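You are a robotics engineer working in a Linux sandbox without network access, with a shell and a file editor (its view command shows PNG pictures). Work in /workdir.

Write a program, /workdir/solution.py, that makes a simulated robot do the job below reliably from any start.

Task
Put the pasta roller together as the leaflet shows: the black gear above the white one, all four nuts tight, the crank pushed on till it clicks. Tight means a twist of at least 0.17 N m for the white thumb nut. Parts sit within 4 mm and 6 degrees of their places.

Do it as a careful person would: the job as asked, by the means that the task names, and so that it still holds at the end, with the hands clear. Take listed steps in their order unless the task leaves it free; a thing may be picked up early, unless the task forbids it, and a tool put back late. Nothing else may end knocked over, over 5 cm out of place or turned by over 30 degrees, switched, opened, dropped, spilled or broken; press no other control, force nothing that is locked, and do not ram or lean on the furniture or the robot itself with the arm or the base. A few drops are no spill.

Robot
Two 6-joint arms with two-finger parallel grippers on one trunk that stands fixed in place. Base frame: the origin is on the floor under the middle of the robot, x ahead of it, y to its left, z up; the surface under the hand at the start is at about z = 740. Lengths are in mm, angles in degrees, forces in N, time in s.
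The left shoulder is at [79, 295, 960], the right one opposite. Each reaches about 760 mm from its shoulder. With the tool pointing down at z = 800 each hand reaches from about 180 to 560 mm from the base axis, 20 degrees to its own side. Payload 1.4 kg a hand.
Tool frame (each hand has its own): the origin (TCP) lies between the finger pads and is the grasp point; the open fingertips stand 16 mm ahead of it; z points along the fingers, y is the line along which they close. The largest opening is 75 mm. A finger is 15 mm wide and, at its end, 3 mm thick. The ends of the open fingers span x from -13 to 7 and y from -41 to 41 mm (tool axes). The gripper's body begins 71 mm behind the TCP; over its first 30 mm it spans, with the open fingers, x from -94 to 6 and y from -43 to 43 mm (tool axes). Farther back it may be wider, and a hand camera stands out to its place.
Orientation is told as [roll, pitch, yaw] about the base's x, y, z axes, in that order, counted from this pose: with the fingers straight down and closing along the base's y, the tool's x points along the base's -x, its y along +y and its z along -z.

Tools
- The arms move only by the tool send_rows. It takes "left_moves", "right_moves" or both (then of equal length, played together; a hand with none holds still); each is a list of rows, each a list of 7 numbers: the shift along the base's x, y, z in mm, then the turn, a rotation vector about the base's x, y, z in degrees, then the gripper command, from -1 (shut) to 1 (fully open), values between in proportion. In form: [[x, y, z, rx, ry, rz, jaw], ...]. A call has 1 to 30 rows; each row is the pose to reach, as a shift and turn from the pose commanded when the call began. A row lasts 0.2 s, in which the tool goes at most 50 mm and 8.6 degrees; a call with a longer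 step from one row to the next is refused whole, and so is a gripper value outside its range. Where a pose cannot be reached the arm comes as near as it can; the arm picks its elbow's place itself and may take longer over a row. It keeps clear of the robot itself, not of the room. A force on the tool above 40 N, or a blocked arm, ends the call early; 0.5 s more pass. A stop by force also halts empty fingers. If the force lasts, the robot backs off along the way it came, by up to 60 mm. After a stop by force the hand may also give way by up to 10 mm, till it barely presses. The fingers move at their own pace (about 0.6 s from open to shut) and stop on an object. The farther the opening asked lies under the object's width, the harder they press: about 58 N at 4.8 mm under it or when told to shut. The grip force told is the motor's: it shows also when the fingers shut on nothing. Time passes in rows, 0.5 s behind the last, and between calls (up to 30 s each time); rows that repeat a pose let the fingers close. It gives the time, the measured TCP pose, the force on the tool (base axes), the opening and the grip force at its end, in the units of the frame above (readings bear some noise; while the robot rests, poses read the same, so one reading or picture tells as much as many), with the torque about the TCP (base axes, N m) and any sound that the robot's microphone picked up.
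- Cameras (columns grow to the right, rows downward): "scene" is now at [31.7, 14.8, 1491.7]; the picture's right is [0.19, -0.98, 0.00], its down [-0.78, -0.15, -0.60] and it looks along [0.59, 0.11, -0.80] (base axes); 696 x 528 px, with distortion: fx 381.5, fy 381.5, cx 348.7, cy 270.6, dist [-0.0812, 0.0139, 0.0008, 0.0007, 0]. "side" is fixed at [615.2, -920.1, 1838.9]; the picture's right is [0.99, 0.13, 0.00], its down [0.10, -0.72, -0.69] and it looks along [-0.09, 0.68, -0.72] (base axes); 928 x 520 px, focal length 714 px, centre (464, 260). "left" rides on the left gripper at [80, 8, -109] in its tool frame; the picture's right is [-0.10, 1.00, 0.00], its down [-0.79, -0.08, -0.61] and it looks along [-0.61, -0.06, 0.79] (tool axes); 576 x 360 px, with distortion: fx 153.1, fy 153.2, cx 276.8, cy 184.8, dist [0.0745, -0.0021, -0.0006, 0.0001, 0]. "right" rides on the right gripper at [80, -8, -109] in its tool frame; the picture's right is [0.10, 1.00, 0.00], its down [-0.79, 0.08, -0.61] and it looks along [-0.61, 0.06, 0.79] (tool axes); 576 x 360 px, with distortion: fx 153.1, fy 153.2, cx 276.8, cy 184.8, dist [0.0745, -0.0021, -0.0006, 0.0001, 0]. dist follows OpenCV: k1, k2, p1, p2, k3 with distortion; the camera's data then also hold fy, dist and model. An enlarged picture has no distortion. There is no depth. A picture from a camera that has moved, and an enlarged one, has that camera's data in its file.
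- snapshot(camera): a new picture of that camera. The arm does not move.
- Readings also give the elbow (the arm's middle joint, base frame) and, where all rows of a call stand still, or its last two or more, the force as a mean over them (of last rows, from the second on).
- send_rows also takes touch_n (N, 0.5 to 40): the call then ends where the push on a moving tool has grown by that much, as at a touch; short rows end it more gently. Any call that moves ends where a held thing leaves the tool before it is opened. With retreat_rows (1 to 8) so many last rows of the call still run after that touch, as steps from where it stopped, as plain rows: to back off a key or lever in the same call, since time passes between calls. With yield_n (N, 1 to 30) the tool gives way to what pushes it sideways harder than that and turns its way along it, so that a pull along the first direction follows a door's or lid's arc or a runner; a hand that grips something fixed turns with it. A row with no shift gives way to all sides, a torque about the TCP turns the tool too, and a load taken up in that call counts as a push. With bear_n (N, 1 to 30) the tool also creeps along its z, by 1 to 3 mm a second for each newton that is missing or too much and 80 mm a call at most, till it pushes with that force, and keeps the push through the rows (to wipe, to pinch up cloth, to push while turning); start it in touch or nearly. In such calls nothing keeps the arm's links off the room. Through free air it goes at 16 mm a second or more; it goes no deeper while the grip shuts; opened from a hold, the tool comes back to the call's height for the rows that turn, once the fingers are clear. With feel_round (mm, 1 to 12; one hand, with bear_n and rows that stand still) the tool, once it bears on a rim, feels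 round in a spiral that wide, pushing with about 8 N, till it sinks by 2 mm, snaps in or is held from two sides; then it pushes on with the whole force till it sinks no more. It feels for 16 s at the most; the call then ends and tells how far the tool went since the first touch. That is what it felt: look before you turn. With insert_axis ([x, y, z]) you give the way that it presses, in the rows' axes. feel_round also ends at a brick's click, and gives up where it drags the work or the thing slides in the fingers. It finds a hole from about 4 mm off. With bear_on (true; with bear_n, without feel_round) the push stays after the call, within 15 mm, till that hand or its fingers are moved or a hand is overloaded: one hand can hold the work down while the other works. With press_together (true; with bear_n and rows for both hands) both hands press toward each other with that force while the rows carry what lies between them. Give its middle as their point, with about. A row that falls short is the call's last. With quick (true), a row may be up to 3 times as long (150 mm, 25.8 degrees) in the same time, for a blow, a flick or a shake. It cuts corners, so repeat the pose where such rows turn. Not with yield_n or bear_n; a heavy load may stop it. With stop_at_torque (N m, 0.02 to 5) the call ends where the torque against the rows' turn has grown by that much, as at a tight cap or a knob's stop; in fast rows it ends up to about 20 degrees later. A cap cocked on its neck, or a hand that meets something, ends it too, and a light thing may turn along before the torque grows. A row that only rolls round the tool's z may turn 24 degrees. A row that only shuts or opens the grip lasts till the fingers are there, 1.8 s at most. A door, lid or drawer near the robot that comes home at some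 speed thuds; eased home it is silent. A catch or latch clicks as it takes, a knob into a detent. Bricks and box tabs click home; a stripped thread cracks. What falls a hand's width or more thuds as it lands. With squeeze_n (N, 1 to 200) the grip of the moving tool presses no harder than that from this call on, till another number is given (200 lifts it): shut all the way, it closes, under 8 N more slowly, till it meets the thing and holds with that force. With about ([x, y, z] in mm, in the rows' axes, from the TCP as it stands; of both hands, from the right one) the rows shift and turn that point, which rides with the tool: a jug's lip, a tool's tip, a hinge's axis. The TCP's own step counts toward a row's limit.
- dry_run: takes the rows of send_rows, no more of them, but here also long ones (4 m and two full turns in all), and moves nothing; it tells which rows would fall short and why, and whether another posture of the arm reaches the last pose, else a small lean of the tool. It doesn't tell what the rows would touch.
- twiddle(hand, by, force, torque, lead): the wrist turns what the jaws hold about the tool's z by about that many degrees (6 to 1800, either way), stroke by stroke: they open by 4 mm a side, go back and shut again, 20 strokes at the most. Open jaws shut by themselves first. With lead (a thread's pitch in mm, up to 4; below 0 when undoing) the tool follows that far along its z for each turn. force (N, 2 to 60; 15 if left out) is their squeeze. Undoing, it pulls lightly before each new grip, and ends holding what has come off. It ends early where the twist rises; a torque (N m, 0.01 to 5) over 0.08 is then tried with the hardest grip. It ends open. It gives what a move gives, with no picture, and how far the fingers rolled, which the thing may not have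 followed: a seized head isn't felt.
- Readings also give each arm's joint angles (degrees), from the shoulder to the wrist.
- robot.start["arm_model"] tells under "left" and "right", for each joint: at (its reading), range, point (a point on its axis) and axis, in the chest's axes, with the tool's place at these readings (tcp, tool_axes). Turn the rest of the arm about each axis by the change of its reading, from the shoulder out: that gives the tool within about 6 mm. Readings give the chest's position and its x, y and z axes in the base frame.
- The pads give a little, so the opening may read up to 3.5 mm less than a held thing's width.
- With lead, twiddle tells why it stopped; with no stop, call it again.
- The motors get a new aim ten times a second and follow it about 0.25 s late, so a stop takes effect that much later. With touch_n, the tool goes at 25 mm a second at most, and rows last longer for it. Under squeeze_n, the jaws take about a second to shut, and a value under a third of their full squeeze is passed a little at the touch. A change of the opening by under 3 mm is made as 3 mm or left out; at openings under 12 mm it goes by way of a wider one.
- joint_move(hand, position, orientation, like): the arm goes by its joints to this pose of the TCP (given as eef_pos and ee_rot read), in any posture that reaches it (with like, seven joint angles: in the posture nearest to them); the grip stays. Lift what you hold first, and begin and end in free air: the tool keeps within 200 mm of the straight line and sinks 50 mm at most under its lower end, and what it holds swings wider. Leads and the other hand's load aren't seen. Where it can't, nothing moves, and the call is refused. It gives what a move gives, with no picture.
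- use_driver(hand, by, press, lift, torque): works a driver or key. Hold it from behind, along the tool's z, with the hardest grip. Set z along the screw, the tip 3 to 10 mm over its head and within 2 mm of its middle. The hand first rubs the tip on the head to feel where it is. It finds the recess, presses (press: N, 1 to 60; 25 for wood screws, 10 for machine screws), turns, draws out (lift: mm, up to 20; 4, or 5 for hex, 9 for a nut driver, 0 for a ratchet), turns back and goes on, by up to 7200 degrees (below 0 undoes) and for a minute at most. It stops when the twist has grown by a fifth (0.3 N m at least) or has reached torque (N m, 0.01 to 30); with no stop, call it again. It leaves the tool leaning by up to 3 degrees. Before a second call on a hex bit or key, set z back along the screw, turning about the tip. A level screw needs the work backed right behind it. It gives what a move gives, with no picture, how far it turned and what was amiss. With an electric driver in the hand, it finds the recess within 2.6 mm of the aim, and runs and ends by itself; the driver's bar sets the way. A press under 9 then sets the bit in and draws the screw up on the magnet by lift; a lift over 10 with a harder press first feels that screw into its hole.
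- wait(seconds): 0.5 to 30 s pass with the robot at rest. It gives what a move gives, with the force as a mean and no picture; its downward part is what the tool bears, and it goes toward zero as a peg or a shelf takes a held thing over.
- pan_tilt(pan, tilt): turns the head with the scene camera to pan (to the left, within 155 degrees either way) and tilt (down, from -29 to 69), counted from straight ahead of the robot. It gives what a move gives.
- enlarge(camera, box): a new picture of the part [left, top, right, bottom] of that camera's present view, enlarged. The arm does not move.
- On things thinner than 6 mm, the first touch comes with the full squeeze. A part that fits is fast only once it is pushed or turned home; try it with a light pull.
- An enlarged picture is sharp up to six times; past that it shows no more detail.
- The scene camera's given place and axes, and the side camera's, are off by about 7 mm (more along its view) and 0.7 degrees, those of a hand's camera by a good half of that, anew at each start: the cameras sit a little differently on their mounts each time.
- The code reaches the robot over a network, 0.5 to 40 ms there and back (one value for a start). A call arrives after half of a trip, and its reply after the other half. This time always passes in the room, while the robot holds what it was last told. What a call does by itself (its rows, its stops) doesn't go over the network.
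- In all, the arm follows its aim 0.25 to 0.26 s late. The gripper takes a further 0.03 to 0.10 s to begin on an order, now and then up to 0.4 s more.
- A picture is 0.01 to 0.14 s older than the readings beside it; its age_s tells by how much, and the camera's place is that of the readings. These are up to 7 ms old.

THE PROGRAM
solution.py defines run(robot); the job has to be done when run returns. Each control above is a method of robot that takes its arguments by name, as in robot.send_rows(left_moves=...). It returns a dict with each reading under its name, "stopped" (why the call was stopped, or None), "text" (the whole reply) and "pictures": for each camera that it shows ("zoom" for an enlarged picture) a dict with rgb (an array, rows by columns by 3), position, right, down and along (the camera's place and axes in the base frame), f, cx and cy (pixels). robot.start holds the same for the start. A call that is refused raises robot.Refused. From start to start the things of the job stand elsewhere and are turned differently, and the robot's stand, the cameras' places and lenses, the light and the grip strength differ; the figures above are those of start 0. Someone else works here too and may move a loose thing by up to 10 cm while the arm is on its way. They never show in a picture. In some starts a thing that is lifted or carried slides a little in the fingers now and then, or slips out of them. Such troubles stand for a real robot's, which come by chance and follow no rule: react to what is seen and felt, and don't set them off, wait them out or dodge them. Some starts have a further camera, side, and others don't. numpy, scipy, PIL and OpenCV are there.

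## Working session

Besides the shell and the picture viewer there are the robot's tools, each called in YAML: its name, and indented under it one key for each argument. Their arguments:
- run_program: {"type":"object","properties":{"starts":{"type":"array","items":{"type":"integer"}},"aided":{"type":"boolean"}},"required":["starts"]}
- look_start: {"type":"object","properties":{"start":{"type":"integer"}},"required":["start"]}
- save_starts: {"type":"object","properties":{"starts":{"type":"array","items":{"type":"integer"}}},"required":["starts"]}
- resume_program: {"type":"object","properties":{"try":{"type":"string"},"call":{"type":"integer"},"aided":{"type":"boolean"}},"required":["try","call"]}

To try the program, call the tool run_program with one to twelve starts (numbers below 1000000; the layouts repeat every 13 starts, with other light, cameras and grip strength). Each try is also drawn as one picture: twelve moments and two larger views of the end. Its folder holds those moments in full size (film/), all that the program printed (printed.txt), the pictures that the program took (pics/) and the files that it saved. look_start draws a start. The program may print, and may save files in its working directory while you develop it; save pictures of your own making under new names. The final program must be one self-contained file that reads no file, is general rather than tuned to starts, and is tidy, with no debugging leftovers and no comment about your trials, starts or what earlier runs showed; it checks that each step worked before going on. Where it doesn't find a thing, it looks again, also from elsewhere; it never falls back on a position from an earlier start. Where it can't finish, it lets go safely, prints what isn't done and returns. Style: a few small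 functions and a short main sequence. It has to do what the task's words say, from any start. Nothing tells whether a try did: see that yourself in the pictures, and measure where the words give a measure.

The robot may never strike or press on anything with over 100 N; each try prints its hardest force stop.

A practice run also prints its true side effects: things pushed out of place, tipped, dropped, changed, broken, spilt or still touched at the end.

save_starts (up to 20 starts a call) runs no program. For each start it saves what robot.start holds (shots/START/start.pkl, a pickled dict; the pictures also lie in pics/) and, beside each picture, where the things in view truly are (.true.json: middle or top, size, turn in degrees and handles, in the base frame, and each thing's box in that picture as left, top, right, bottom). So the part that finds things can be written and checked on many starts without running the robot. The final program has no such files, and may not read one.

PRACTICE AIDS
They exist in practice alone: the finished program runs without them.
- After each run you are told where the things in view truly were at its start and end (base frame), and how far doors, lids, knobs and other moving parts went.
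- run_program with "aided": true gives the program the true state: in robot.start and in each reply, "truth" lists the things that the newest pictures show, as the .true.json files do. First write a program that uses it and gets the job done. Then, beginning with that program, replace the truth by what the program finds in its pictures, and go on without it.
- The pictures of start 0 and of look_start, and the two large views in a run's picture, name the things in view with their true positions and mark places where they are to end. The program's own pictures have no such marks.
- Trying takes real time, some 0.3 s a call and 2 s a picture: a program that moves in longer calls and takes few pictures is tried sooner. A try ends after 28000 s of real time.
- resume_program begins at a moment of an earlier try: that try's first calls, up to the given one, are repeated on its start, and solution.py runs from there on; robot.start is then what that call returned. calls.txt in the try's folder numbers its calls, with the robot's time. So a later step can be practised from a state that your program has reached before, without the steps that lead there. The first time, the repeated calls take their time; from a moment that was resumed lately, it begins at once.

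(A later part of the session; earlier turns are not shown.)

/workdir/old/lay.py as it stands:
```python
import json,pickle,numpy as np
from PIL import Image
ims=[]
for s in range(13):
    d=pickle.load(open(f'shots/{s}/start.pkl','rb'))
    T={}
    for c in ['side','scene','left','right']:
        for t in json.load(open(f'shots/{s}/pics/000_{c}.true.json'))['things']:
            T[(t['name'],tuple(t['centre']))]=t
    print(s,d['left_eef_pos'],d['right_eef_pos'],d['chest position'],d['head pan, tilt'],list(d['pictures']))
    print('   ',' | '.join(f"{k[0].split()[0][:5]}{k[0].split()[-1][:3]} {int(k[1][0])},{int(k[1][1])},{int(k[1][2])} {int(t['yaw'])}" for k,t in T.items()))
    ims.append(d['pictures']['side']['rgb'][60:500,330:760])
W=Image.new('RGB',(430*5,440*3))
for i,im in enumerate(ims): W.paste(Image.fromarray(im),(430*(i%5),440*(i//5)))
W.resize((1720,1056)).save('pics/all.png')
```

```bash
cd /workdir && cat src/g_plan.py src/e_bench.py src/c_parts.py
```

```text
# ---------------------------------------------------------------- choosing how to take a part

TIP = 16  # how far the fingertips stand ahead of the grasp point
LEANS = range(-30, 31, 6)
SPOTS = [np.array([x, y, TABLE_Z]) for x, y in [(310, -320), (310, -210), (290, -100), (320, 300), (320, 400), (310, 500)]]
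Grip = namedtuple("Grip", "tool width cost")  # with the tool's pose in the part's axes
Move = namedtuple("Move", "part arm grip goal cost")


def tilt_of(tools):
    return np.degrees(np.arccos(np.clip(-tools[..., 2, 2], -1, 1)))


def opening(width, taking):
    return min(width + (14 + 0.2 * width if taking else 6), 75)


def grips(part, pinches, leans=(0,), most_tilt=52):
    """The ways to take a part from above, with the fingertips clear of what it lies on."""
    floor, top, found = part.vertices[:, 2].min() + 1.5, part.vertices[:, 2].max() - 4, []
    for (rank, (middle, axis, width)), way, roll in product(enumerate(pinches), SIGNS, range(-174, 181, 6)):
        ahead = turn(roll * axis) @ unit(np.cross(axis, np.cross(axis, Z + 1e-6 * X)))
        square = pose(middle, np.c_[np.cross(way * axis, ahead), way * axis, ahead])
        for lean in leans if tilt_of(part.pose @ square) < most_tilt else ():
            tool = square @ turned(lean * X)
            at = part.pose @ tool
            spread, shut = (apply(at, list(product((-3, 7), (-half, half), [TIP])))[:, 2] for half in (width / 2 + 8, width / 2))
            least, most = max((spread.min() - floor) / at[2, 2], 0), (shut.max() - top) / at[2, 2]
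            found += [Grip(tool @ pose(-back * Z), width, 0.5 * tilt_of(at) + rank + 2 * abs(lean) + 0.4 * back)
                      for back in np.arange(least, min(max(least, 12) + 0.1, most), 4) if tilt_of(at) < most_tilt]
    return found


def reach_cost(arm, tools):
    """How awkward these poses are for an arm; infinite where it can't reach them."""
    q = arm.joints_at(tools)
    spare = np.minimum(q - JOINT_RANGE[0], JOINT_RANGE[1] - q) - [0, 0, 7, 1, 1, 1]
    cost = np.maximum(1 - spare / [10, 10, 25, 5, 10, 8], 0) @ [10, 10, 16, 8, 10, 8]
    return np.where(spare.min(-1) < 0, np.inf, cost)


def move_costs(arms, at, ways, goals, entry):
    """For each arm, goal and grip, how awkward it is to bring a part from this pose down into the goal."""
    tools = np.array([grip.tool for grip in ways])
    takes, puts = at @ tools, np.array(goals)[:, None] @ tools
    plain = [grip.cost for grip in ways] + 0.7 * tilt_of(puts)
    ends = np.array([takes, takes @ pose(-30 * Z)]), np.array([puts, pose(entry + 15 * unit(entry)) @ puts])
    return np.array([plain + sum(reach_cost(arm, end).max(0) for end in ends) for arm in arms])


def best_move(arms, part, ways, goals, things, entry=Z):
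    """The least awkward way to bring a part to one of the goals, with room for the hand; None if there is none."""
    if not (ways and goals):
        return None
    costs, best, least = move_costs(arms, part.pose, ways, goals, entry), None, np.inf
    others = FURNITURE + [thing for thing in things if thing is not part]

    @lru_cache(None)
    def room(k, goal=None):
        at = part.pose if goal is None else goals[goal]
        hand = hand_bodies(Body(None, at @ ways[k].tool), opening(ways[k].width, goal is None))
        return min(clearance(hand, others), clearance(hand[2:], [Body(part.shape, at)]))

    for index in np.argsort(costs, axis=None)[:3000]:
        arm, goal, k = np.unravel_index(index, costs.shape)
        if costs.flat[index] >= least:
            break
        if room(k) > 0.8 and room(k, goal) > 0.8:
            cost = costs.flat[index] + 1.5 * max(5 - room(k), 5 - room(k, goal), 0)
            if cost < least:
                best, least = Move(part, arms[arm], ways[k], goals[goal], cost), cost
    return best


def fitting_grips(part):
    return grips(part, KINDS[part.name].pinches, most_tilt=3 if part.name == "nut" else 52)


def direct_move(arms, part, goals, things, entry):
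    """The way to take a part straight to its place, if there is one."""
    return best_move(arms, part, fitting_grips(part), goals, things, entry)


def free_stands(part, rests, others):
    """The part as it would lie in these ways on the free spots."""
    stands = [Body(part.shape, pose(spot) @ stance(part.shape, rest, spin), name=part.name)
              for spot, rest, spin in product(SPOTS, rests, range(0, 360, 30))]
    return [stand for stand in stands if clearance([stand], others) > 15]


def handier_move(arms, part, goals, things, entry):
    """A good way to set a part down on a free spot from where it can be taken straight to its place."""
    others, moves = [thing for thing in things if thing is not part], {}
    ways, stands = grips(part, KINDS[part.name].pinches, LEANS), free_stands(part, [UPRIGHT], others)
    if not (ways and stands):
        return None
    onward_ways = fitting_grips(stands[0])
    hopes = move_costs(arms, part.pose, ways, [stand.pose for stand in stands], Z).min((0, 2))
    hopes += [move_costs(arms, stand.pose, onward_ways, goals, entry).min() + length(stand.middle - part.middle) / 25 for stand in stands]
    for k in np.argsort(hopes):
        if hopes[k] < np.inf and len(moves) < 3 and (move := best_move(arms, part, ways, [stands[k].pose], things)) \
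                and (onward := best_move(arms, stands[k], onward_ways, goals, others, entry)):
            moves[move.cost + onward.cost] = move
    return moves[min(moves)] if moves else None


def rake_pose(arm, part):
    """The tool's pose with the fingertips behind a part, and the direction in which they stand from it."""
    outward = max([*part.pose[:3, :3].T, *-part.pose[:3, :3].T], key=lambda axis: axis[:2] @ (part.middle - arm.shoulder[:3, 3])[:2])
    sideways, depth, height = np.cross(Z, outward), np.ptp(part.vertices @ outward), np.ptp(part.vertices[:, 2])
    for tilt in range(10, 51, 4):
        axes = turn(-tilt * sideways) @ np.c_[-outward, sideways, -Z]
        tips = part.middle + (depth / 2 + height * np.tan(np.radians(tilt)) + 5) * outward + (1.5 - height / 2) * Z
        tool = pose(tips, axes) @ pose((-7, 0, -TIP))
        if reach_cost(arm, tool) < 8:
            return tool, outward
    raise Setback(f"the {part.name} is out of reach")


# ---------------------------------------------------------------- the bench, as the head's camera sees it

CRADLE = 4.5  # by how much their cradle raises the rollers
AREAS = [(x, y) for x in (560, 340) for y in (400, 130, -140, -340, 600)]


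def stance(shape, rest, spin):
    """The pose of a shape that lies in this way with its middle over the origin."""
    at = turned(spin * Z) @ turned(rest) @ pose(-shape.middle)
    return pose(-apply(at, shape.vertices)[:, 2].min() * Z) @ at


def lain(body, floor):
    """The pose of a body once it has come to lie flat on the floor."""
    up = max([*body.pose[:3, :3].T, *-body.pose[:3, :3].T], key=lambda axis: axis[2])
    at = pose(body.middle) @ turned(np.degrees(np.cross(up, Z))) @ pose(-body.middle) @ body.pose
    return pose((floor - apply(at, body.shape.vertices)[:, 2].min()) * Z) @ at


def gear_matches(view, body):
    """Whether a roller shows teeth of its colour at the right end."""
    if "roller" not in body.name:
        return True
    rings = [apply(body.pose, x * X + 17 * spokes(X, 80)) for x in (-100, 0, 100)]
    gear, drum, bare = (np.log(view.sample(view.project(ring)).sum(1) + 30) for ring in rings)
    toothed = np.percentile(np.abs(np.diff(gear)), 65) > 1.3 * np.percentile(np.abs(np.diff(bare)), 65)
    return toothed and (np.median(gear) < np.median(drum) - 0.5) == ("black" in body.name)


class Bench:
    """The things on the table."""

    def __init__(self, robot):
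        robot.pan_tilt(pan=10, tilt=55)
        picture = robot.snapshot(camera="scene")["pictures"]["scene"]
        self.robot, self.things = robot, []
        self.whole = View(picture, Body(None, camera_pose(picture), name="scene"))

    def all(self, name):
        return [thing for thing in self.things if thing.name == name]

    def floor(self, place):
        """The point of the table, or of a mat, under this place."""
        point = np.array([*place[:2], TABLE_Z + 4.0])
        return point + (4 if any(mat.shape.distance(apply(inverse(mat.pose), [point])) < 0
                                 for mat in self.all("mat")) else -4) * Z

    def view(self, place, reach):
        corners = self.floor(place) + list(product((-reach, reach), (-reach, reach), (0, 70)))
        return self.whole.enlarged(self.robot, corners, 0)

    def candidate(self, view, name, at):
        """A thing of this kind fitted to the view near this pose, and how well it shows there."""
        body = Body(KINDS[name].shape, at, name=name)
        if name != "mat":
            sight = body.middle - view.camera.pose[:3, 3]
            rise = (self.floor(body.middle) - body.vertices.min(0))[2] + CRADLE * ("roller" in name)
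            body.local = pose(sight / sight[2] * rise) @ at
        fit = Fit([view], [body], {body: lying(body, 4, 2.5)}, self.things).seek(1)
        shown = sum(len(o.points) for o in fit.outlines) / max(len(Outline(view, body).points), 1)
        return fit.score() * min(1, shown / 0.7) * gear_matches(view, body) * view.shows(body.vertices).mean(), body

    def find(self, name, count, areas, reach, rests=(UPRIGHT,)):
        """Adds up to so many things of a kind, each within reach of a place that one of the views shows."""
        kind, candidates, found = KINDS[name], [], []
        stances = [stance(kind.shape, rest, spin) for rest in rests for spin in range(0, kind.rests[rest], 6)]
        for view, place in areas:
            poses = guesses(view, kind.shape, stances, self.floor(place), reach, 2 * kind.count + 2 * len(rests))
            candidates += [self.candidate(view, name, at) for at in poses]
        for score, body in sorted(candidates, key=lambda candidate: -candidate[0]):
            rivals = [thing for thing in self.things if (thing.name == "mat") == (name == "mat") and name != "frame"]
            apart = all(length(body.middle - rival.middle) > 1.5 * body.shape.half[:2].min() for rival in rivals)
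            if len(found) < count and score > 0.45 and apart and clearance([body], rivals) > -2:
                found.append(body)
                self.things.append(body)
        return found

    def survey(self):
        """Finds the frame and the mats, sets the camera right by them, and then finds the parts."""
        overview, areas = self.whole.enlarged(self.robot, list(product((250, 750), (-400, 650), [TABLE_Z])), 0), []
        for name in ("frame", "mat"):
            found = self.find(name, KINDS[name].count, [(overview, (500, y)) for y in (-170, 130, 430)], 200)
            areas += [(self.view(thing.middle, 160), thing.middle) for thing in found]
            loose = {self.whole.camera: leeway([5, 5, 10, 0.7, 0.7, 0.7]), **{t: lying(t, 30, 5) for t in self.things}}
            Fit([view for view, _ in areas], self.things, loose).refine((8, 5, 3, 1.8, 1.0))
        self.complete(areas[1:])

    def missing(self):
        return {name: kind.count - len(self.all(name)) for name, kind in KINDS.items() if len(self.all(name)) < kind.count}

    def complete(self, areas, toppled=False):
        """Looks for the missing things in these areas, and then all over the table."""
        for _ in range(2):
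            for name, count in self.missing().items():
                self.find(name, count, areas, 150, KINDS[name].rests if toppled else [UPRIGHT])
            if not self.missing() or len(areas) == len(AREAS):
                return
            areas = [(self.view(place, 190), place) for place in AREAS]

    def find_again(self, thing):
        """Looks for a large thing around the place where it was last."""
        self.things.remove(thing)
        found = self.find(thing.name, 1, [(self.view(thing.middle, 200), thing.middle)], 130)
        for body in found:
            thing.local = min([body.pose @ turned(twin) for twin in HALF_TURNS], key=lambda twin: stride(twin, thing.pose))
            self.things.remove(body)
        self.things.append(thing)

    def review(self, doubtful):
        """Looks whether the loose things still lie where they did, and for those that do not."""
        areas = []
        for thing in [thing for thing in self.things if not thing.carrier]:
            if all(length((thing.middle - place)[:2]) > 130 for _, place in areas):
                areas.append((self.view(thing.middle, 160), thing.middle))
            view, _ = min(areas, key=lambda area: length(thing.middle - area[1]))
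            fit = Fit([view], [thing], {thing: lying(thing, 3, 2)}, self.things).seek()
            if thing.name in ("frame", "mat"):
                if fit.score() < 0.5:
                    self.find_again(thing)
            elif thing is doubtful or fit.score() < 0.5:
                self.things.remove(thing)
        self.complete(areas, toppled=True)


# ---------------------------------------------------------------- the parts and the hand
# Each part has x along the rollers, toward the crank, and z up, as it sits in the finished machine.

def frame_shape():
    s = Shape(3).soft_box((-99.6, 99.6), (-92.7, 92.7), (4.2, 13.6), 2.8)
    s.hull(list(product((-80, 80), (-75, 75), (0, 5))))
    for a in SIGNS:
        s.box((a * 72.05, a * 87.9), (-10.6, 10.6), (13.6, 46.1))
        s.box((a * 55.8, a * 58.6), (-26.7, 26.7), (13.6, 17.9))
        s.box((-55.8, 55.8), (a * 23.9, a * 26.7), (13.6, 17.9))
    for a, b in product(SIGNS, SIGNS):
        post = ((10.6, 13.6), (45.8, 13.6), (35.9, 115), (12.2, 115), (10.6, 111.2))
        s.loft(*[[(a * x, b * y, z) for y, z in post] for x in (72.05, 87.9)])
        s.rod((a * 80, b * 25, 0), Z, (115, 137), 2.85)
        for xs in ((54.2, 57.1), (61.8, 64.7)):
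            s.box(a * np.array(xs), (b * 31.3, b * 88.7), (13.6, 22.1))
        for ys in ((31.3, 34.2), (85.8, 88.7)):
            s.box((a * 57.1, a * 61.8), b * np.array(ys), (13.6, 22.1))
    return s.finish()


def tray_shape():
    s = Shape(2)
    rim = [[np.sign(spoke) * (49.85, 17.8, 0) + radius * spoke + 20 * Z for radius in (2.7, 5.35)]
           for spoke in spokes(Z, 12) @ turn(15 * Z)]
    for before, after in zip(rim, rim[1:] + rim[:1]):
        s.hull([corner - drop * Z for corner in before + after for drop in (0, 20)])
        for a, b in zip(before, after):
            s.line(a, b)
    s.hull(list(product((-52, 52), (-20, 20), (0, 3))))
    return s.finish()


def table_shape():
    s = Shape(2.5).box((-61, 61), (-25, 25), (56.2, 74))
    for a in SIGNS:
        s.box((a * 58.1, a * 61), (-25, 25), (0, 56.2))
    return s.finish()


def block_shape():
    s = Shape(1.5).box((-11.6, 11.6), (-6.3, 6.3), (0, 21))
    for b in SIGNS:
        s.box((-8.6, 8.6), (b * 6.3, b * 10.05), (0, 34))
        for a in SIGNS:
            s.box((a * 8.6, a * 11.6), (b * 6.3, b * 14), (0, 34))
    return s.finish()


def roller_shape(shaft_end):
    s = Shape(2).rod(0 * X, X, (-66.9, 66.9), 16).rod(0 * X, X, (-95.3, shaft_end), 6)
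    return s.rod(0 * X, X, (-104, -95.3), 17, outlined=False).finish()


def bridge_shape():
    s = Shape(1.5).box((-8.85, 8.85), (-36.9, 36.9), (0.1, 10))
    for b in SIGNS:
        s.ring(np.array([0, b * 25.05, 10]), Z, 3.75, hole=True)
    return s.finish()


def nut_shape():
    s = Shape(0.8).rod(0 * Z, Z, (5.3, 16), 11.65).rod(0 * Z, Z, (0, 5.3), 7, outlined=False)
    for z in (0, 16):
        s.ring(z * Z, Z, 3.18, hole=True)
    return s.finish()


def crank_shape():
    """The bore opens at the origin, and the arm points along y."""
    s = Shape(1.5).rod(0 * X, X, (0, 24.7), 10.95).box((17.1, 23.9), (0, 66.6), (-5.6, 5.6))
    s.ring(0 * X, X, 6.2, hole=True)
    s.rod(60.7 * Y, X, (26, 72), 11, outlined=False)
    s.line((32, 60.7, 0), (68, 60.7, 0), 11)
    s.ring(np.array([72, 60.7, 0]), X, 9.5)
    return s.finish()


def finger_shape(side):
    """In the tool's axes, with the pad at y = 0. A cut gives z, the two edges' x and the two faces' y."""
    cuts = [(16, 7, -3, 0, 2.9), (13.5, 7, -6, -0.2, 3.5), (-11.3, 7.4, -28, 0.8, 7.8), (-48, 7.6, -61.4, 3.1, 23),
            (-52, 7.6, -94, 3.3, 24), (-68, 7.6, -94, 3.3, 24)]
    cuts = [[(x, side * y, z) for x, y in ((a, inner), (a, outer), (b, outer), (b, inner))]
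            for z, a, b, inner, outer in cuts]
    s = Shape(2)
    for k in range(3):
        s.loft(cuts[k], cuts[k + 1], rims=() if k else (0,))
    s.hull(np.vstack(cuts[3:]))
    return s.finish()


FINGERS = [finger_shape(side) for side in SIGNS]
PALM = Shape(6).box((-94, 7), (-45, 45), (-92, -66)).finish()
MOTOR = Shape(12).rod(-44 * X, Z, (-260, -92), 42).finish()
CAMERA_MOUNT = Shape(6).box((-15, 85), (-14, 14), (-140, -118)).box((72, 114), (-24, 24), (-148, -104)).finish()
FURNITURE = [Body(Shape(400).box((150, 950), (-550, 750), (-300, 0)).finish(), pose(TABLE_Z * Z)),
             Body(Shape(20).box((-100, 195), (-450, 450), (0, 160)).finish(), pose(TABLE_Z * Z))]


def hand_bodies(tool, opening):
    """Fingers, palm, wrist and camera mount, riding on the tool."""
    fingers = [Body(shape, pose(side * opening / 2 * Y), tool) for shape, side in zip(FINGERS, SIGNS)]
    return fingers + [Body(shape, pose(), tool) for shape in (PALM, MOTOR, CAMERA_MOUNT)]


# rests: the ways it can lie (a turn from upright), each with the turn about the vertical after which it looks the same
# twins: the turns that leave it as good as before
# pinches: where it can be held (middle, closing axis, width), the first ones being those to fit it by
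Kind = namedtuple("Kind", "shape count rests twins pinches weight", defaults=((), (), 0))
UPRIGHT, HALF_TURNS = (0, 0, 0), [0 * Z, 180 * Z]
ROLLS = [angle * X for angle in range(-60, 61, 20)]
KINDS = {
    "frame": Kind(frame_shape(), 1, {UPRIGHT: 180}, [0 * Z], [((a * 80, -27, 66), X, 16) for a in SIGNS]),
    "mat": Kind(Shape(5).soft_box((-150, 150), (-135, 135), (0, 8), 3.8).finish(), 2, {UPRIGHT: 180}),
    "feed table": Kind(table_shape(), 2, {UPRIGHT: 180, (90, 0, 0): 360}, HALF_TURNS,
                       [((x, 0, 66), Y, 50) for x in (0, -25, 25)], 0.8),
    "black roller": Kind(roller_shape(111.5), 1, {UPRIGHT: 360}, ROLLS, [((x, 0, 0), Y, 32) for x in (0, -15, 15)], 3.5),
    "white roller": Kind(roller_shape(93.8), 1, {UPRIGHT: 360}, ROLLS, [((x, 0, 0), Y, 32) for x in (0, -15, 15)], 3.5),
    "tray": Kind(tray_shape(), 1, {UPRIGHT: 180}, HALF_TURNS,
                 [((x, 0, 15), Y, 46) for x in (0, -20, 20, -35, 35)] + [((a * 54, 0, 15), X, 2) for a in SIGNS]),
    "crank": Kind(crank_shape(), 1, {UPRIGHT: 360, (180, 0, 0): 360}, [angle * X for angle in range(0, 360, 30)],
                  [((20.5, y, 0), X, 7) for y in (24, 32)], 0.5),
    "bridge": Kind(bridge_shape(), 2, {UPRIGHT: 180, (0, 90, 0): 180}, HALF_TURNS,
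                   [((0, y, 6), X, 18) for y in (0, -13, 13, -20, 20, -27, 27)] + [((0, 0, 5), Z, 10)], 0.5),
    "block": Kind(block_shape(), 4, {UPRIGHT: 180, (90, 0, 0): 360, (0, 90, 0): 360, (180, 0, 0): 180}, HALF_TURNS,
                  [((0, 0, 22), X, 23), ((0, 0, 22), Y, 28)], 0.9),
    "nut": Kind(nut_shape(), 4, {UPRIGHT: 1, (180, 0, 0): 1, (90, 0, 0): 360}, [a * Z for a in range(0, 360, 30)],
                [((0, 0, 11), spoke, 23.5) for spoke in spokes(Z, 12)[:6]]),
}
```

```bash
cd /workdir && cat src/a_kin.py src/b_shape.py src/d_vision.py
```

```text
"""Puts the pasta roller together, in the order of the leaflet.

The head's camera finds the parts by their edges. The hands' cameras measure where each hand truly is and how
a part sits in it. Lengths are in mm and angles in degrees; a pose is a 4 x 4 matrix.
"""
from collections import namedtuple
from contextlib import suppress
from functools import lru_cache, partial
from itertools import combinations, product

import cv2
import numpy as np
from scipy.linalg import block_diag
from scipy.ndimage import maximum_filter
from scipy.spatial import ConvexHull
from scipy.spatial.transform import Rotation

X, Y, Z = np.eye(3)
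SIGNS = (-1, 1)
TABLE_Z = 740


class Setback(Exception):
    """A step did not work, and may be tried again."""


# ---------------------------------------------------------------- poses

def turn(vector):
    return cv2.Rodrigues(np.radians(np.asarray(vector, float)))[0]


def turn_of(matrix):
    return Rotation.from_matrix(matrix[:3, :3]).as_rotvec(degrees=True)


def pose(place=(0, 0, 0), axes=np.eye(3)):
    result = np.eye(4)
    result[:3, :3], result[:3, 3] = axes, place
    return result


def turned(vector):
    return pose(axes=turn(vector))


def inverse(a):
    return pose(-a[:3, :3].T @ a[:3, 3], a[:3, :3].T)


def apply(a, points):
    return np.asarray(points, float) @ a[:3, :3].T + a[:3, 3]


def difference(a, b):
    """Shift and turn that lead from pose a to pose b, in the axes of a."""
    step = inverse(a) @ b
    return np.r_[step[:3, 3], turn_of(step)]


def nudged(a, step):
    return a @ pose(step[:3], turn(step[3:]))


def length(v):
    return np.linalg.norm(v, axis=-1)


def unit(v):
    return v / np.maximum(length(v), 1e-9)[..., None]


def stride(a, b):
    """How far two poses are apart, where a degree counts as 5.8 mm."""
    step = difference(a, b)
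    return max(length(step[:3]), 5.8 * length(step[3:]))


def between(a, b, step):
    """Poses on the straight way from a to b, without a."""
    count = int(stride(a, b) / step) + 1
    return [nudged(a, difference(a, b) * k / count) for k in range(1, count + 1)]


# ---------------------------------------------------------------- an arm's kinematics, from its shoulder

DOWN = np.diag([-1.0, 1.0, -1.0])
UPPER_ARM, FOREARM, WRIST, HAND = 264.0, np.array([245.0, 0, 60]), 74.0, np.array([44.0, 0, 166.3])
JOINT_RANGE = np.array([[-100, -60, 25.3, -87, -87, -117], [100, 117, 174, 87, 87, 117]])


def joints_for(tools):
    """Joint angles that give these tool poses, or come as near as the arm is long."""
    axes = tools[..., :3, :3] @ DOWN
    x, y, z = np.moveaxis(tools[..., :3, 3] - tools[..., :3, :3] @ HAND, -1, 0)
    swing = np.arctan2(y, x)
    cos, sin = np.cos(swing)[..., None], np.sin(swing)[..., None]
    outward, sideways = cos * axes[..., 0, :] + sin * axes[..., 1, :], cos * axes[..., 1, :] - sin * axes[..., 0, :]
    pitch = np.arctan2(outward[..., 2], axes[..., 2, 2])
    out, up, fore = np.hypot(x, y) - 20 + WRIST * np.sin(pitch), z + WRIST * np.cos(pitch), length(FOREARM)
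    cosine = np.clip((out ** 2 + up ** 2 - UPPER_ARM ** 2 - fore ** 2) / (2 * UPPER_ARM * fore), -1, 0.98)
    bend = np.arccos(cosine)
    shoulder = np.arctan2(out, up) - np.arctan2(fore * np.sin(bend), UPPER_ARM + fore * cosine)
    elbow = bend + np.arctan2(FOREARM[2], FOREARM[0])
    lean, roll = -np.arcsin(np.clip(sideways[..., 2], -1, 1)), np.arctan2(sideways[..., 0], sideways[..., 1])
    return np.degrees(np.stack([swing, shoulder, elbow, pitch - shoulder - elbow + np.pi, lean, roll], -1))


def chain(q):
    """The tool's pose, and a point and the direction of each joint's axis."""
    links = [(0 * Z, Z, q[0]), (20 * X, Y, q[1]), (UPPER_ARM * Z, Y, q[2] - 90),
             (FOREARM, Y, q[3] - 90), (-WRIST * Z, X, q[4]), (0 * Z, Z, q[5])]
    at, points, axes = np.eye(4), [], []
    for offset, axis, angle in links:
        at = at @ pose(offset, turn(axis * angle))
        points.append(at[:3, 3])
        axes.append(at[:3, :3] @ axis)
    return at @ pose(DOWN @ HAND, DOWN), np.array(points), np.array(axes)


def raised(q, rise):
    """Joint angles with the hand so much higher, drawn in and tilted as far as the arm needs that."""
    tool, outward = chain(q)[0], turn(q[0] * Z) @ X
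    tries = joints_for(np.array([pose(max(rise, 0) * Z - back * outward) @ tool for back in range(0, 150, 3)]))
    return np.clip(tries[(tries[:, 2] > min(q[2], 40) - 0.1).argmax()], *JOINT_RANGE)


# ---------------------------------------------------------------- shapes and bodies

def spokes(axis, count):
    angles = np.linspace(0, 2 * np.pi, count, endpoint=False)[:, None]
    return np.cos(angles) * np.roll(axis, 1) + np.sin(angles) * np.roll(axis, 2)


class Shape:
    """A union of convex solids, with points sampled along its edges."""

    def __init__(self, step):
        self.step, self.solids, self.corners = step, [], []
        self.samples = []  # rows: point, direction, radius (on the axis of something round), 1 on a hole's rim

    def line(self, a, b, radius=0.0):
        a, b = np.asarray(a, float), np.asarray(b, float)
        count = int(length(b - a) / self.step + 0.44)
        for share in (np.arange(count) + 0.5) / max(count, 1):
            for way in SIGNS if radius else (1,):
                self.samples.append([*(a + share * (b - a)), *(way * unit(b - a)), radius, 0])

    def ring(self, centre, axis, radius, hole=False):
        for spoke in spokes(axis, max(12, int(6.3 * radius / self.step))):
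            self.samples.append([*(centre + radius * spoke), *np.cross(axis, spoke), 0, hole])

    def hull(self, points):
        self.corners.append(np.asarray(points, float))
        self.solids.append(np.unique(ConvexHull(points).equations.round(5), axis=0))

    def loft(self, near, far, rims=(0, 1)):
        """The solid between two outlines."""
        outlines = np.array([near, far], float)
        self.hull(np.vstack(outlines))
        for k in range(len(near)):
            self.line(*outlines[:, k])
            for rim in rims:
                self.line(outlines[rim, k - 1], outlines[rim, k])

    def box(self, xs, ys, zs):
        self.loft(*[[(xs[i], ys[j], z) for i, j in ((0, 0), (0, 1), (1, 1), (1, 0))] for z in zs])
        return self

    def soft_box(self, xs, ys, zs, radius):
        """A box with rounded edges."""
        core = np.array(list(product(*[(min(span) + radius, max(span) - radius) for span in (xs, ys, zs)])))
        bulges = unit(np.array([v for v in product((-1.0, 0, 1), repeat=3) if 0 < np.abs(v).sum() < 3]))
        self.hull((core[:, None] + radius * bulges).reshape(-1, 3))
        for a, b in combinations(core, 2):
            if np.count_nonzero(a - b) == 1:
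                self.line(a, b, radius)
        return self

    def rod(self, centre, axis, ends, radius, outlined=True):
        a, b = (np.asarray(centre, float) + end * axis for end in ends)
        rim = radius * spokes(axis, 20 if radius > 6.3 else 12)
        self.hull(np.r_[a + rim, b + rim])
        if outlined:
            self.line(a, b, radius)
            self.ring(a, axis, radius)
            self.ring(b, axis, radius)
        return self

    def finish(self):
        self.planes, self.vertices = np.vstack(self.solids), np.vstack(self.corners)
        self.firsts = np.cumsum([0] + [len(solid) for solid in self.solids[:-1]])
        self.samples = np.array(self.samples).reshape(-1, 8)
        self.half = np.ptp(self.vertices, axis=0) / 2
        self.middle = self.vertices.min(0) + self.half
        skin = np.vstack([self.vertices] + [self.edges(np.array(eye))[0] for eye in product((-1e6, 1e3, 1e6), repeat=3)])
        self.skin = skin[np.unique(skin // 3, axis=0, return_index=True)[1]]
        return self

    def edges(self, eye):
        """Edge points and their directions, as seen from this eye."""
        points, directions, radii = self.samples[:, :3], self.samples[:, 3:6], self.samples[:, 6:7]
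        across = eye - points
        across -= directions * (across * directions).sum(1, keepdims=True)
        sine = np.clip(radii / np.maximum(length(across), 1e-6)[:, None], 0, 1)
        across = unit(across)
        return points + radii * (sine * across + np.sqrt(1 - sine ** 2) * np.cross(directions, across)), directions

    def distance(self, points):
        """At least how far points lie outside the shape; below 0 inside."""
        result = (np.abs(points - self.middle) - self.half).max(1)
        near = result < 60
        heights = points[near] @ self.planes[:, :3].T + self.planes[:, 3]
        result[near] = np.maximum.reduceat(heights, self.firsts, axis=1).min(1)
        return result

    def cast(self, eye, rays, margin=0.0):
        """How far each ray goes till it meets the shape (grown by the margin), and the normal there."""
        reach, normals = np.full(len(rays), np.inf), np.zeros((len(rays), 3))
        for solid in self.solids:
            slope = solid[:, :3] @ rays.T
            slope[np.abs(slope) < 1e-9] = 1e-9
            crossing = (margin - solid[:, :3] @ eye - solid[:, 3])[:, None] / slope
            entering = np.where(slope < 0, crossing, 0)
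            enter = entering.max(0)
            hit = np.flatnonzero((enter < np.where(slope > 0, crossing, np.inf).min(0)) & (enter < reach))
            reach[hit], normals[hit] = enter[hit], solid[entering[:, hit].argmax(0), :3]
        return reach, normals


class Body:
    """A shape at a pose, which is counted from its carrier if it has one."""

    def __init__(self, shape, at, carrier=None, name=""):
        self.shape, self.local, self.carrier, self.name = shape, at, carrier, name

    @property
    def pose(self):
        return self.local if self.carrier is None else self.carrier.pose @ self.local

    @property
    def middle(self):
        return apply(self.pose, self.shape.middle)

    @property
    def vertices(self):
        return apply(self.pose, self.shape.vertices)

    def put_on(self, carrier):
        at = self.pose
        self.carrier, self.local = carrier, at if carrier is None else inverse(carrier.pose) @ at

    def rides_on(self, other):
        return self is other or (self.carrier is not None and self.carrier.rides_on(other))


def clearance(bodies, others):
    """About how near the bodies come to the others, up to 20 mm; below 0 where they overlap."""
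    least = 20
    for pair in product(bodies, others):
        for a, b in (pair, pair[::-1]):
            to_a = inverse(a.pose) @ b.pose
            if (np.abs(apply(to_a, b.shape.middle) - a.shape.middle)
                    - a.shape.half - np.abs(to_a[:3, :3]) @ b.shape.half).max() > least:
                break
            least = min(least, a.shape.distance(apply(to_a, b.shape.skin)).min())
    return least


# ---------------------------------------------------------------- fitting shapes to pictures

def camera_pose(picture):
    u, _, v = np.linalg.svd(np.c_[picture["right"], picture["down"], picture["along"]])
    return pose(picture["position"], u @ v)


class View:
    """A picture, and the body that is its camera."""

    def __init__(self, picture, camera):
        self.camera, self.f, self.centre = camera, picture["f"], np.array([picture["cx"], picture["cy"]])
        self.image = cv2.GaussianBlur(np.asarray(picture["rgb"], np.float32), (0, 0), 0.8)
        self.size, self.told = np.array(self.image.shape[1::-1]), camera_pose(picture)

    def project(self, points):
        local = apply(inverse(self.camera.pose), points)
        return local[..., :2] / np.maximum(local[..., 2:], 1) * self.f + self.centre

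    def enlarged(self, robot, points, border):
        """A new, enlarged view of these points."""
        pixels = np.clip(self.project(points), self.centre - 0.9 * self.f, self.centre + 0.9 * self.f)
        middle, half = (pixels.min(0) + pixels.max(0)) / 2, ((np.ptp(pixels, axis=0) / 2 + border) / self.size).max() * self.size
        box = np.clip([middle - half, middle + half], 0, self.size)
        reply = robot.enlarge(camera=self.camera.name, box=box.astype(int).ravel().tolist())
        return View(reply["pictures"]["zoom"], self.camera)

    def scale(self, point):
        """Pixels to a mm."""
        return self.f / length(point - self.camera.pose[:3, 3])

    def shows(self, points):
        pixels = self.project(points)
        return ((pixels > 4) & (pixels < self.size - 5)).all(-1)

    def hidden(self, points, body, margin):
        """Which of the points this body hides."""
        box, pixels = self.project(body.vertices), self.project(points)
        near = np.flatnonzero(((pixels > box.min(0) - 10) & (pixels < box.max(0) + 10)).all(1))
        result = np.zeros(len(points), bool)
        if len(near):
            eye = apply(inverse(body.pose), self.camera.pose[:3, 3])
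            sight = apply(inverse(body.pose), points[near]) - eye
            result[near] = body.shape.cast(eye, unit(sight), margin)[0] < length(sight) - 3 * max(margin, 0)
        return result

    def sample(self, pixels):
        flat = pixels.reshape(len(pixels), -1, 2).astype(np.float32)
        values = cv2.remap(self.image, flat, None, cv2.INTER_LINEAR, borderMode=cv2.BORDER_REPLICATE)
        return values.reshape(*pixels.shape[:-1], 3)

    @lru_cache(maxsize=6)
    def edge_maps(self, slack):
        """For eight directions, how surely an edge across that direction lies within so many pixels."""
        image = cv2.GaussianBlur(self.image, (0, 0), 0.9)
        gx, gy = cv2.Sobel(image, -1, 1, 0, scale=0.125), cv2.Sobel(image, -1, 0, 1, scale=0.125)
        xx, xy, yy = (gx * gx).sum(2), (gx * gy).sum(2), (gy * gy).sum(2)
        disc = cv2.getStructuringElement(cv2.MORPH_ELLIPSE, (2 * int(0.6 * slack) + 1,) * 2)
        maps = [np.maximum((xx - yy) * cos + 2 * xy * sin, 0) / (xx + yy + 16)
                for cos, sin, _ in spokes(Z, 8).astype(np.float32)]
        return np.array([cv2.GaussianBlur(cv2.dilate(m ** 2, disc), (0, 0), max(1.2, 0.6 * slack)) for m in maps])


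class Outline:
    """The edges of one body that show in one view, and the edges found near them in the picture."""

    def __init__(self, view, body, others=()):
        self.view, self.body = view, body
        eye = apply(inverse(body.pose), view.camera.pose[:3, 3])
        points, directions = body.shape.edges(eye)
        world = apply(body.pose, points)
        sideways = np.cross(unit(points - eye), directions)
        index = np.flatnonzero(view.shows(world) & (length(sideways) > 0.25))
        for other in dict.fromkeys([body, *others]):
            index = index[~view.hidden(world[index], other, 0.5 if other.shape in FINGERS and other != body else -0.1)]
        sight = points[index] - eye
        beside = unit(sideways[index]) * np.maximum(0.3, 1.2 * length(sight) / view.f)[:, None]
        (near, face), (far, other_face) = (body.shape.cast(eye, unit(sight + way * beside)) for way in SIGNS)
        hole = body.shape.samples[index, 7] > 0
        crease = hole | (((face * other_face).sum(1) < 0.75) & (np.minimum(near, far) < np.inf))
        self.outer = (np.isinf(near + far) | hole)[crease]
        self.index = index[crease]
        self.points, self.directions = points[self.index], directions[self.index]

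    def pixels(self, ahead=0.0):
        return self.view.project(apply(self.body.pose, self.points + ahead * self.directions))

    def aim(self):
        """Notes where each sample lies in the picture, and which way its edge runs."""
        self.origins = self.pixels()
        self.tangents = unit(self.pixels(0.1) - self.origins)
        self.normals = self.tangents[:, ::-1] * [1, -1]
        self.bins = np.round(np.arctan2(self.normals[:, 1], self.normals[:, 0]) / np.pi * 8).astype(int) % 8
        return self

    def search(self, reach):
        """Lists the picture's edges across each sample, up to reach pixels away."""
        self.aim()
        steps = np.arange(-int(reach) - 2, int(reach) + 3)
        grid = (self.origins[:, None, None] + steps[:, None, None] * self.normals[:, None, None]
                + np.array([-3, -1.5, 0, 1.5, 3])[:, None] * self.tangents[:, None, None])
        profile = self.view.sample(grid).mean(2)
        slope = length(profile[:, 2:] - profile[:, :-2]) / 2
        before, here, after = slope[:, :-2], slope[:, 1:-1], slope[:, 2:]
        peak = (here > before) & (here >= after) & (here > 2.0)
        self.offsets = steps[2:-2] + peak * 0.5 * (before - after) / np.minimum(before + after - 2 * here, -1e-6)
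        self.strengths = peak * here

    def travel(self):
        """How far each sample has moved across its edge since it was noted."""
        return ((self.pixels() - self.origins) * self.normals).sum(1)

    def match(self, spread):
        """Distance of each sample from its likeliest edge, and the weight of that match."""
        gaps = self.travel()[:, None] - self.offsets
        best = np.arange(len(gaps)), (self.strengths * np.exp(-0.5 * (gaps / max(spread, 1.5)) ** 2)).argmax(1)
        trust = np.where(self.outer | (spread < 2), 1, 0.15) * np.exp(-0.5 * (gaps[best] / spread) ** 2)
        return gaps[best], trust * self.strengths[best] ** 2 / (self.strengths[best] ** 2 + 16)

    def gradients(self):
        """The samples in the room, and the change of each gap as its sample moves."""
        world, camera = apply(self.body.pose, self.points), self.view.camera.pose
        local = apply(inverse(camera), world)
        inward = -(self.normals * local[:, :2]).sum(1) / local[:, 2]
        return world, np.c_[self.normals, inward] * (self.view.f / local[:, 2:]) @ camera[:3, :3].T

    def jacobian(self, bodies):
        """The change of each gap as each of these bodies is nudged."""
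        world, gradient = self.gradients()
        blocks = []
        for body in bodies:
            axes = (self.body.rides_on(body) - self.view.camera.rides_on(body)) * body.pose[:3, :3]
            blocks += [gradient @ axes, np.radians(np.cross(world - body.pose[:3, 3], gradient)) @ axes]
        return np.hstack(blocks)


def leeway(spreads, body=None, pivot=None):
    """The covariance of a body's pose that may shift and turn so much: by its own axes, or by those of a pivot."""
    to_body = pose() if body is None else inverse(body.pose) @ pivot
    carry = block_diag(to_body[:3, :3], to_body[:3, :3])
    carry[:3, 3:] = np.radians(np.cross(to_body[:3, 3], to_body[:3, :3], axis=0))
    return carry @ np.diag(np.square(spreads)) @ carry.T


def lying(body, shift, spin, rise=0.05):
    """The leeway of a body that lies on something level."""
    return leeway([shift, shift, rise, 0.02, 0.02, spin], body, pose(body.middle))


class Fit:
    """Moves the loose bodies, each within its leeway, till the seen bodies match the views."""

    def __init__(self, views, seen, loose, others=()):
        self.views, self.seen, self.others = views, seen, [*seen, *others]
        self.loose, self.priors = list(loose), [body.local for body in loose]
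        self.stiffness = block_diag(*[np.linalg.inv(spread) for spread in loose.values()])
        self.trace()

    def trace(self):
        outlines = [Outline(view, body, self.others) for view in self.views for body in self.seen
                    if view.shows(apply(body.pose, body.shape.skin)).any()]
        self.outlines = [outline for outline in outlines if len(outline.points) > 3]

    def step(self, matches, noise):
        drift = np.concatenate([difference(prior, body.local) for prior, body in zip(self.priors, self.loose)])
        self.hessian, slope = self.stiffness, self.stiffness @ drift
        for outline, gaps, weights in matches:
            jacobian = outline.jacobian(self.loose)
            weighted = jacobian.T * weights / noise ** 2
            self.hessian, slope = self.hessian + weighted @ jacobian, slope + weighted @ gaps
        for body, change in zip(self.loose, np.linalg.solve(self.hessian, -slope).reshape(-1, 6)):
            body.local = nudged(body.local, change)

    def refine(self, spreads=(5, 3, 1.8, 1.0)):
        for spread in spreads:
            for outline in self.outlines:
                outline.search(2.5 * spread + 2)
            for _ in range(3):
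                self.step([(o, *o.match(spread)) for o in self.outlines], 1.5 * spread)
        return self

    def score(self, body=None):
        """The share of the edge samples that lie on an edge of the picture."""
        weights = np.concatenate([np.zeros(5)] + [o.match(1.0)[1] for o in self.outlines if body in (None, o.body)])
        return weights.mean()

    def likely_moves(self, count):
        """Shifts and turns in the picture that lay the outlines on its edges, told as each sample's travel."""
        origins, normals, bins = (np.concatenate([getattr(o.aim(), name) for o in self.outlines])
                                  for name in ("origins", "normals", "bins"))
        view, swirl = self.views[0], (origins - origins.mean(0))[:, ::-1] * [1, -1]
        swirl /= length(swirl).mean()
        moves = np.c_[(swirl * normals).sum(1), normals[:, ::-1]]
        gains = np.linalg.pinv(moves) @ np.vstack([outline.jacobian(self.loose) for outline in self.outlines])
        twist, *shifts = 2.5 * np.sqrt(np.diag(gains @ np.linalg.inv(self.stiffness) @ gains.T))
        reach = int(np.clip(max(shifts), 8, 110))
        slack = max(2, reach // 25)
        maps = np.pad(view.edge_maps(slack), ((0, 0), (reach, reach), (reach, reach)), constant_values=0.1)
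        twists = np.linspace(-twist, twist, 2 * int(min(twist / slack / 1.5, 4)) + 3)
        votes, some = np.zeros((len(twists), 2 * reach + 1, 2 * reach + 1), np.float32), slice(0, None, len(bins) // 300 + 1)
        for twist, tally in zip(twists, votes):
            for (u, v), k in zip(np.clip(origins + twist * swirl, 0, view.size - 1)[some].round().astype(int), bins[some]):
                tally += maps[k, v:v + 2 * reach + 1, u:u + 2 * reach + 1]
        return [moves @ [twists[k], v - reach, u - reach] for k, v, u in peaks(votes, (3, 7, 7), count)]

    def seek(self, tries=3):
        """Tries the likeliest moves, and keeps the one that ends best."""
        begin, results = [body.local for body in self.loose], []
        for travel in self.likely_moves(tries) if self.outlines else ():
            self.restore(begin)
            wanted = np.split(travel, np.cumsum([len(outline.aim().points) for outline in self.outlines]))
            for _ in range(2):
                self.step([(o, o.travel() - way, np.ones(len(way))) for o, way in zip(self.outlines, wanted)], 30)
            results.append((self.refine((3.5, 2, 1.2)).score(), [body.local for body in self.loose]))
        self.restore(max(results, key=lambda result: result[0], default=(0, begin))[1])
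        self.trace()
        return self.refine((2, 1))

    def restore(self, poses):
        for body, at in zip(self.loose, poses):
            body.local = at


def peaks(votes, apart, count):
    """Where the votes are highest, best first."""
    places = np.argwhere((votes >= maximum_filter(votes, apart)) & (votes > 0.75 * votes.max()))
    return places[np.argsort(-votes[tuple(places.T)])[:count]]


def guesses(view, shape, stances, centre, reach, count):
    """The poses, each a stance moved to within reach of the centre, at which a shape best meets the view's edges."""
    step = max(1.2, length(shape.half) / 16)
    size, corner = int(2 * reach / step), centre - reach * (X + Y)
    maps = view.edge_maps(step * view.scale(centre))
    lens = np.c_[view.f * X, view.f * Y, [*view.centre, 1]] @ inverse(view.camera.pose)[:3]
    votes = np.zeros((len(stances), size, size), np.float32)
    for stance, tally in zip(stances, votes):
        outline = Outline(view, Body(shape, pose(centre) @ stance)).aim()
        weights = np.cumsum(1 + 2.0 * outline.outer)
        for k in np.searchsorted(weights, np.linspace(0, weights[-1], 60)) if len(weights) else ():
            grid_to_picture = lens @ np.c_[[step, 0, 0, 0], [0, step, 0, 0], [*corner + apply(stance, outline.points[k]), 1]]
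            tally += cv2.warpPerspective(maps[outline.bins[k]], grid_to_picture, (size, size),
                                         flags=cv2.INTER_NEAREST | cv2.WARP_INVERSE_MAP)
    return [pose(corner + step * (i * X + j * Y)) @ stances[k] for k, j, i in peaks(votes, (3, 9, 9), count)]
```

```bash
cd /workdir && cat dev.py | head -40; cat lay.py; cat ed.py; cat sm lg; sed -i 's/^r=R()$/r=R()\ndev.STIFFNESS*=1e4; dev.TRAIL*=1e-3; dev.PLAY*=0/' mock.py && time python mock.py 7
```

```text
import pickle,glob,time,json,os,sys
for f in sorted(glob.glob('/workdir/src/[a-y]_*.py')): exec(compile(open(f).read(),f,'exec'))
from mont import montage
np.set_printoptions(precision=2,suppress=True,linewidth=170)
def rd(r,h): return pose(r[h+'_eef_pos'], Rotation.from_euler('xyz',r[h+'_ee_rot'],degrees=True).as_matrix()@DOWN)
def load(n,s='*'): return pickle.load(open(glob.glob(f'/workdir/runs/{n:03d}_start{s}/log.pkl')[0],'rb'))
def draw(view,outs,scale=1):
    im=cv2.resize(view.image.astype(np.uint8),None,fx=scale,fy=scale,interpolation=cv2.INTER_CUBIC)
    for o in outs:
        if o.view is not view or not len(o.points): continue
        o.search(4); g,w=o.match(1.0)
        for p,k in zip(o.pixels(),w):
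            cv2.circle(im,tuple(np.round(((p+0.5)*scale-0.5)*16).astype(int)),int(10*max(1,scale*.8)),(0,255,0) if k>0.4 else (255,0,255),-1,cv2.LINE_AA,4)
    return im
def truth_bodies(things):
    out=[]
    for t in things:
        n=t['name']; c=np.array(t['centre']); y=t['yaw']
        k=[k for k,w in (('frame','frame'),('tray','tray'),('feed table','feed'),('block','block'),('white roller','white-g'),('black roller','black-g'),('bridge','bridge'),('nut','nut'),('crank','crank')) if w in n][0]
        if 'roller' in k: T=pose(c,turn((y-90)*Z))@pose([5 if k[0]=='w' else -4,0,0])
        else: T=pose([c[0],c[1],t['foot_top_z'][0]],turn(y*Z))
        out.append(Body(KINDS[k].shape,T,name=k))
    return out
def start_truth(s):
    T={}
    for f in glob.glob(f'/workdir/shots/{s%13}/pics/*.true.json'):
        for t in json.load(open(f))['things']: T[(t['name'],tuple(t['centre']))]=t
    return truth_bodies(T.values())
from ck import *
class FA(Arm):
    def __init__(s,name,side): s.name=name; s.side=side; s.shoulder=pose((60,300*side,960)); s.errors=np.zeros(24)
def _mats():
    job,_=unp('/workdir/runs/012_start0/ck1.pkl'); out=[]
    for m in job.bench.all('mat'):
        ref=job.bench.all('white roller' if m.middle[1]>0 else 'tray')[0]
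        P=ref.pose
        if ref.name=='tray' and P[1,0]>0: P=P@turned(180*Z)
        out.append((ref.name,'mat',inverse(P)@m.pose))
        if ref.name=='tray': out.append(('tray','crank',inverse(P)@job.bench.all('crank')[0].pose))
    return out
_M=_mats()
def layout(n):
    T=start_truth(n)
    for ref,name,loc in _M: T.append(Body(KINDS[name].shape,[t for t in T if t.name==ref][0].pose@loc,name=name))
    return T
def show(m): return m and (m.arm.name,m.grip.width,m.grip.tool[:3,3].round(),m.grip.tool[:3,2],m.arm.joints_at(m.part.pose@m.grip.tool).round(),m.goal[:3,3].round(),m.arm.joints_at(m.goal@m.grip.tool).round())
def sub(f,*pairs):
    p='/workdir/src/'+f; s=open(p).read()
    for a,b in zip(pairs[::2],pairs[1::2]):
        assert s.count(a)==1,(f,s.count(a),a)
        s=s.replace(a,b)
    open(p,'w').write(s)
def fn(f,name,new):
    """replace a def (function or method) by name"""
    import re
    p='/workdir/src/'+f; s=open(p).read()
    m=list(re.finditer(r'^( *)def '+name+r'\(',s,re.M)); assert len(m)==1,(name,len(m)); m=m[0]
    n=len(m.group(1)); e=re.compile(r'\n\n+ {0,%d}\S'%n).search(s,m.end()); end=e.start() if e else len(s.rstrip('\n'))
    open(p,'w').write(s[:m.start()]+new.strip('\n')+s[end:] if new else s[:m.start()].rstrip('\n')+s[end:])
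#!/bin/bash
# sm run [starts]: summary of setbacks
r=$(printf %03d $1); shift
for d in ${@:-$(ls -d runs/${r}_* | sed 's/.*start//' | sort -n)}; do echo "== $d"; grep -E "STEP|SETBACK|TWIST|heard|REFUSED|Error" runs/${r}_start$d/log.txt | sed -e 's/ TEXT [a-z_]* / /' -e 's/| stops so far.*//' -e 's/; the commanded.*//' | awk '/STEP/{s=$4; t=$1; next} {printf "[%s@%s] %s\n", s, t, substr($0,1,110)}'; done
#!/bin/bash
# lg run start from to [grep -v pattern]
f=runs/$(printf %03d $1)_start$2/log.txt
awk -v a=$3 -v b=$4 '$1+0>=a && $1+0<=b' $f | sed -e 's/array//g' -e 's/ sd \[[^]]*\]//' -e 's/ cpu [0-9.]*//' -e 's/  */ /g' -e 's/\[ /[/g' -e 's/\. / /g' -e 's/\.\]/]/g' -e 's/[(),]//g' -e 's/ \]/]/g' | grep -v -E "${5:-zzzz}" | sed -E "s/ dq \[[^]]*\]/${DQ:-}/" | cut -c1-${W:-170}
0 29 33s cpu 0; 1 53 63s cpu 0; 2 86 112s cpu 4; 3 102 141s cpu 1; 4 130 184s cpu 2; 5 158 234s cpu 3; 6 173 257s cpu 0; 7 188 282s cpu 1; 8 204 310s cpu 1; 9 218 333s cpu 1; 10 233 358s cpu 1; 11 247 380s cpu 1; 12 268 415s cpu 1; 13 348 546s cpu 2; 14 428 681s cpu 2; 15 495 794s cpu 1; 16 561 904s cpu 1;   SB the crank does not go in
  SB the crank does not go in
  SB the crank does not go inTraceback (most recent call last):
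  File "/workdir/mock.py", line 43, in <module>
    for k,st in enumerate(steps(job)): t=time.time(); st(); print(k,r.n,'%.0fs cpu %.0f;'%(r.t,time.time()-t),end=' ')
                                                      ~~^^
  File "/workdir/src/h_job.py", line 325, in assemble
    self.persist(self.mount, seat)
    ~~~~~~~~~~~~^^^^^^^^^^^^^^^^^^
  File "/workdir/src/h_job.py", line 355, in persist
    return step(*arguments)
  File "/workdir/src/h_job.py", line 302, in mount
    self.insert(berth)
    ~~~~~~~~~~~^^^^^^^
  File "/workdir/src/h_job.py", line 291, in insert
    raise Setback(f"the {berth.part.name} does not go in")
dev.Setback: the crank does not go in

real	0m24.908s
user	0m25.290s
sys	0m0.504s
```

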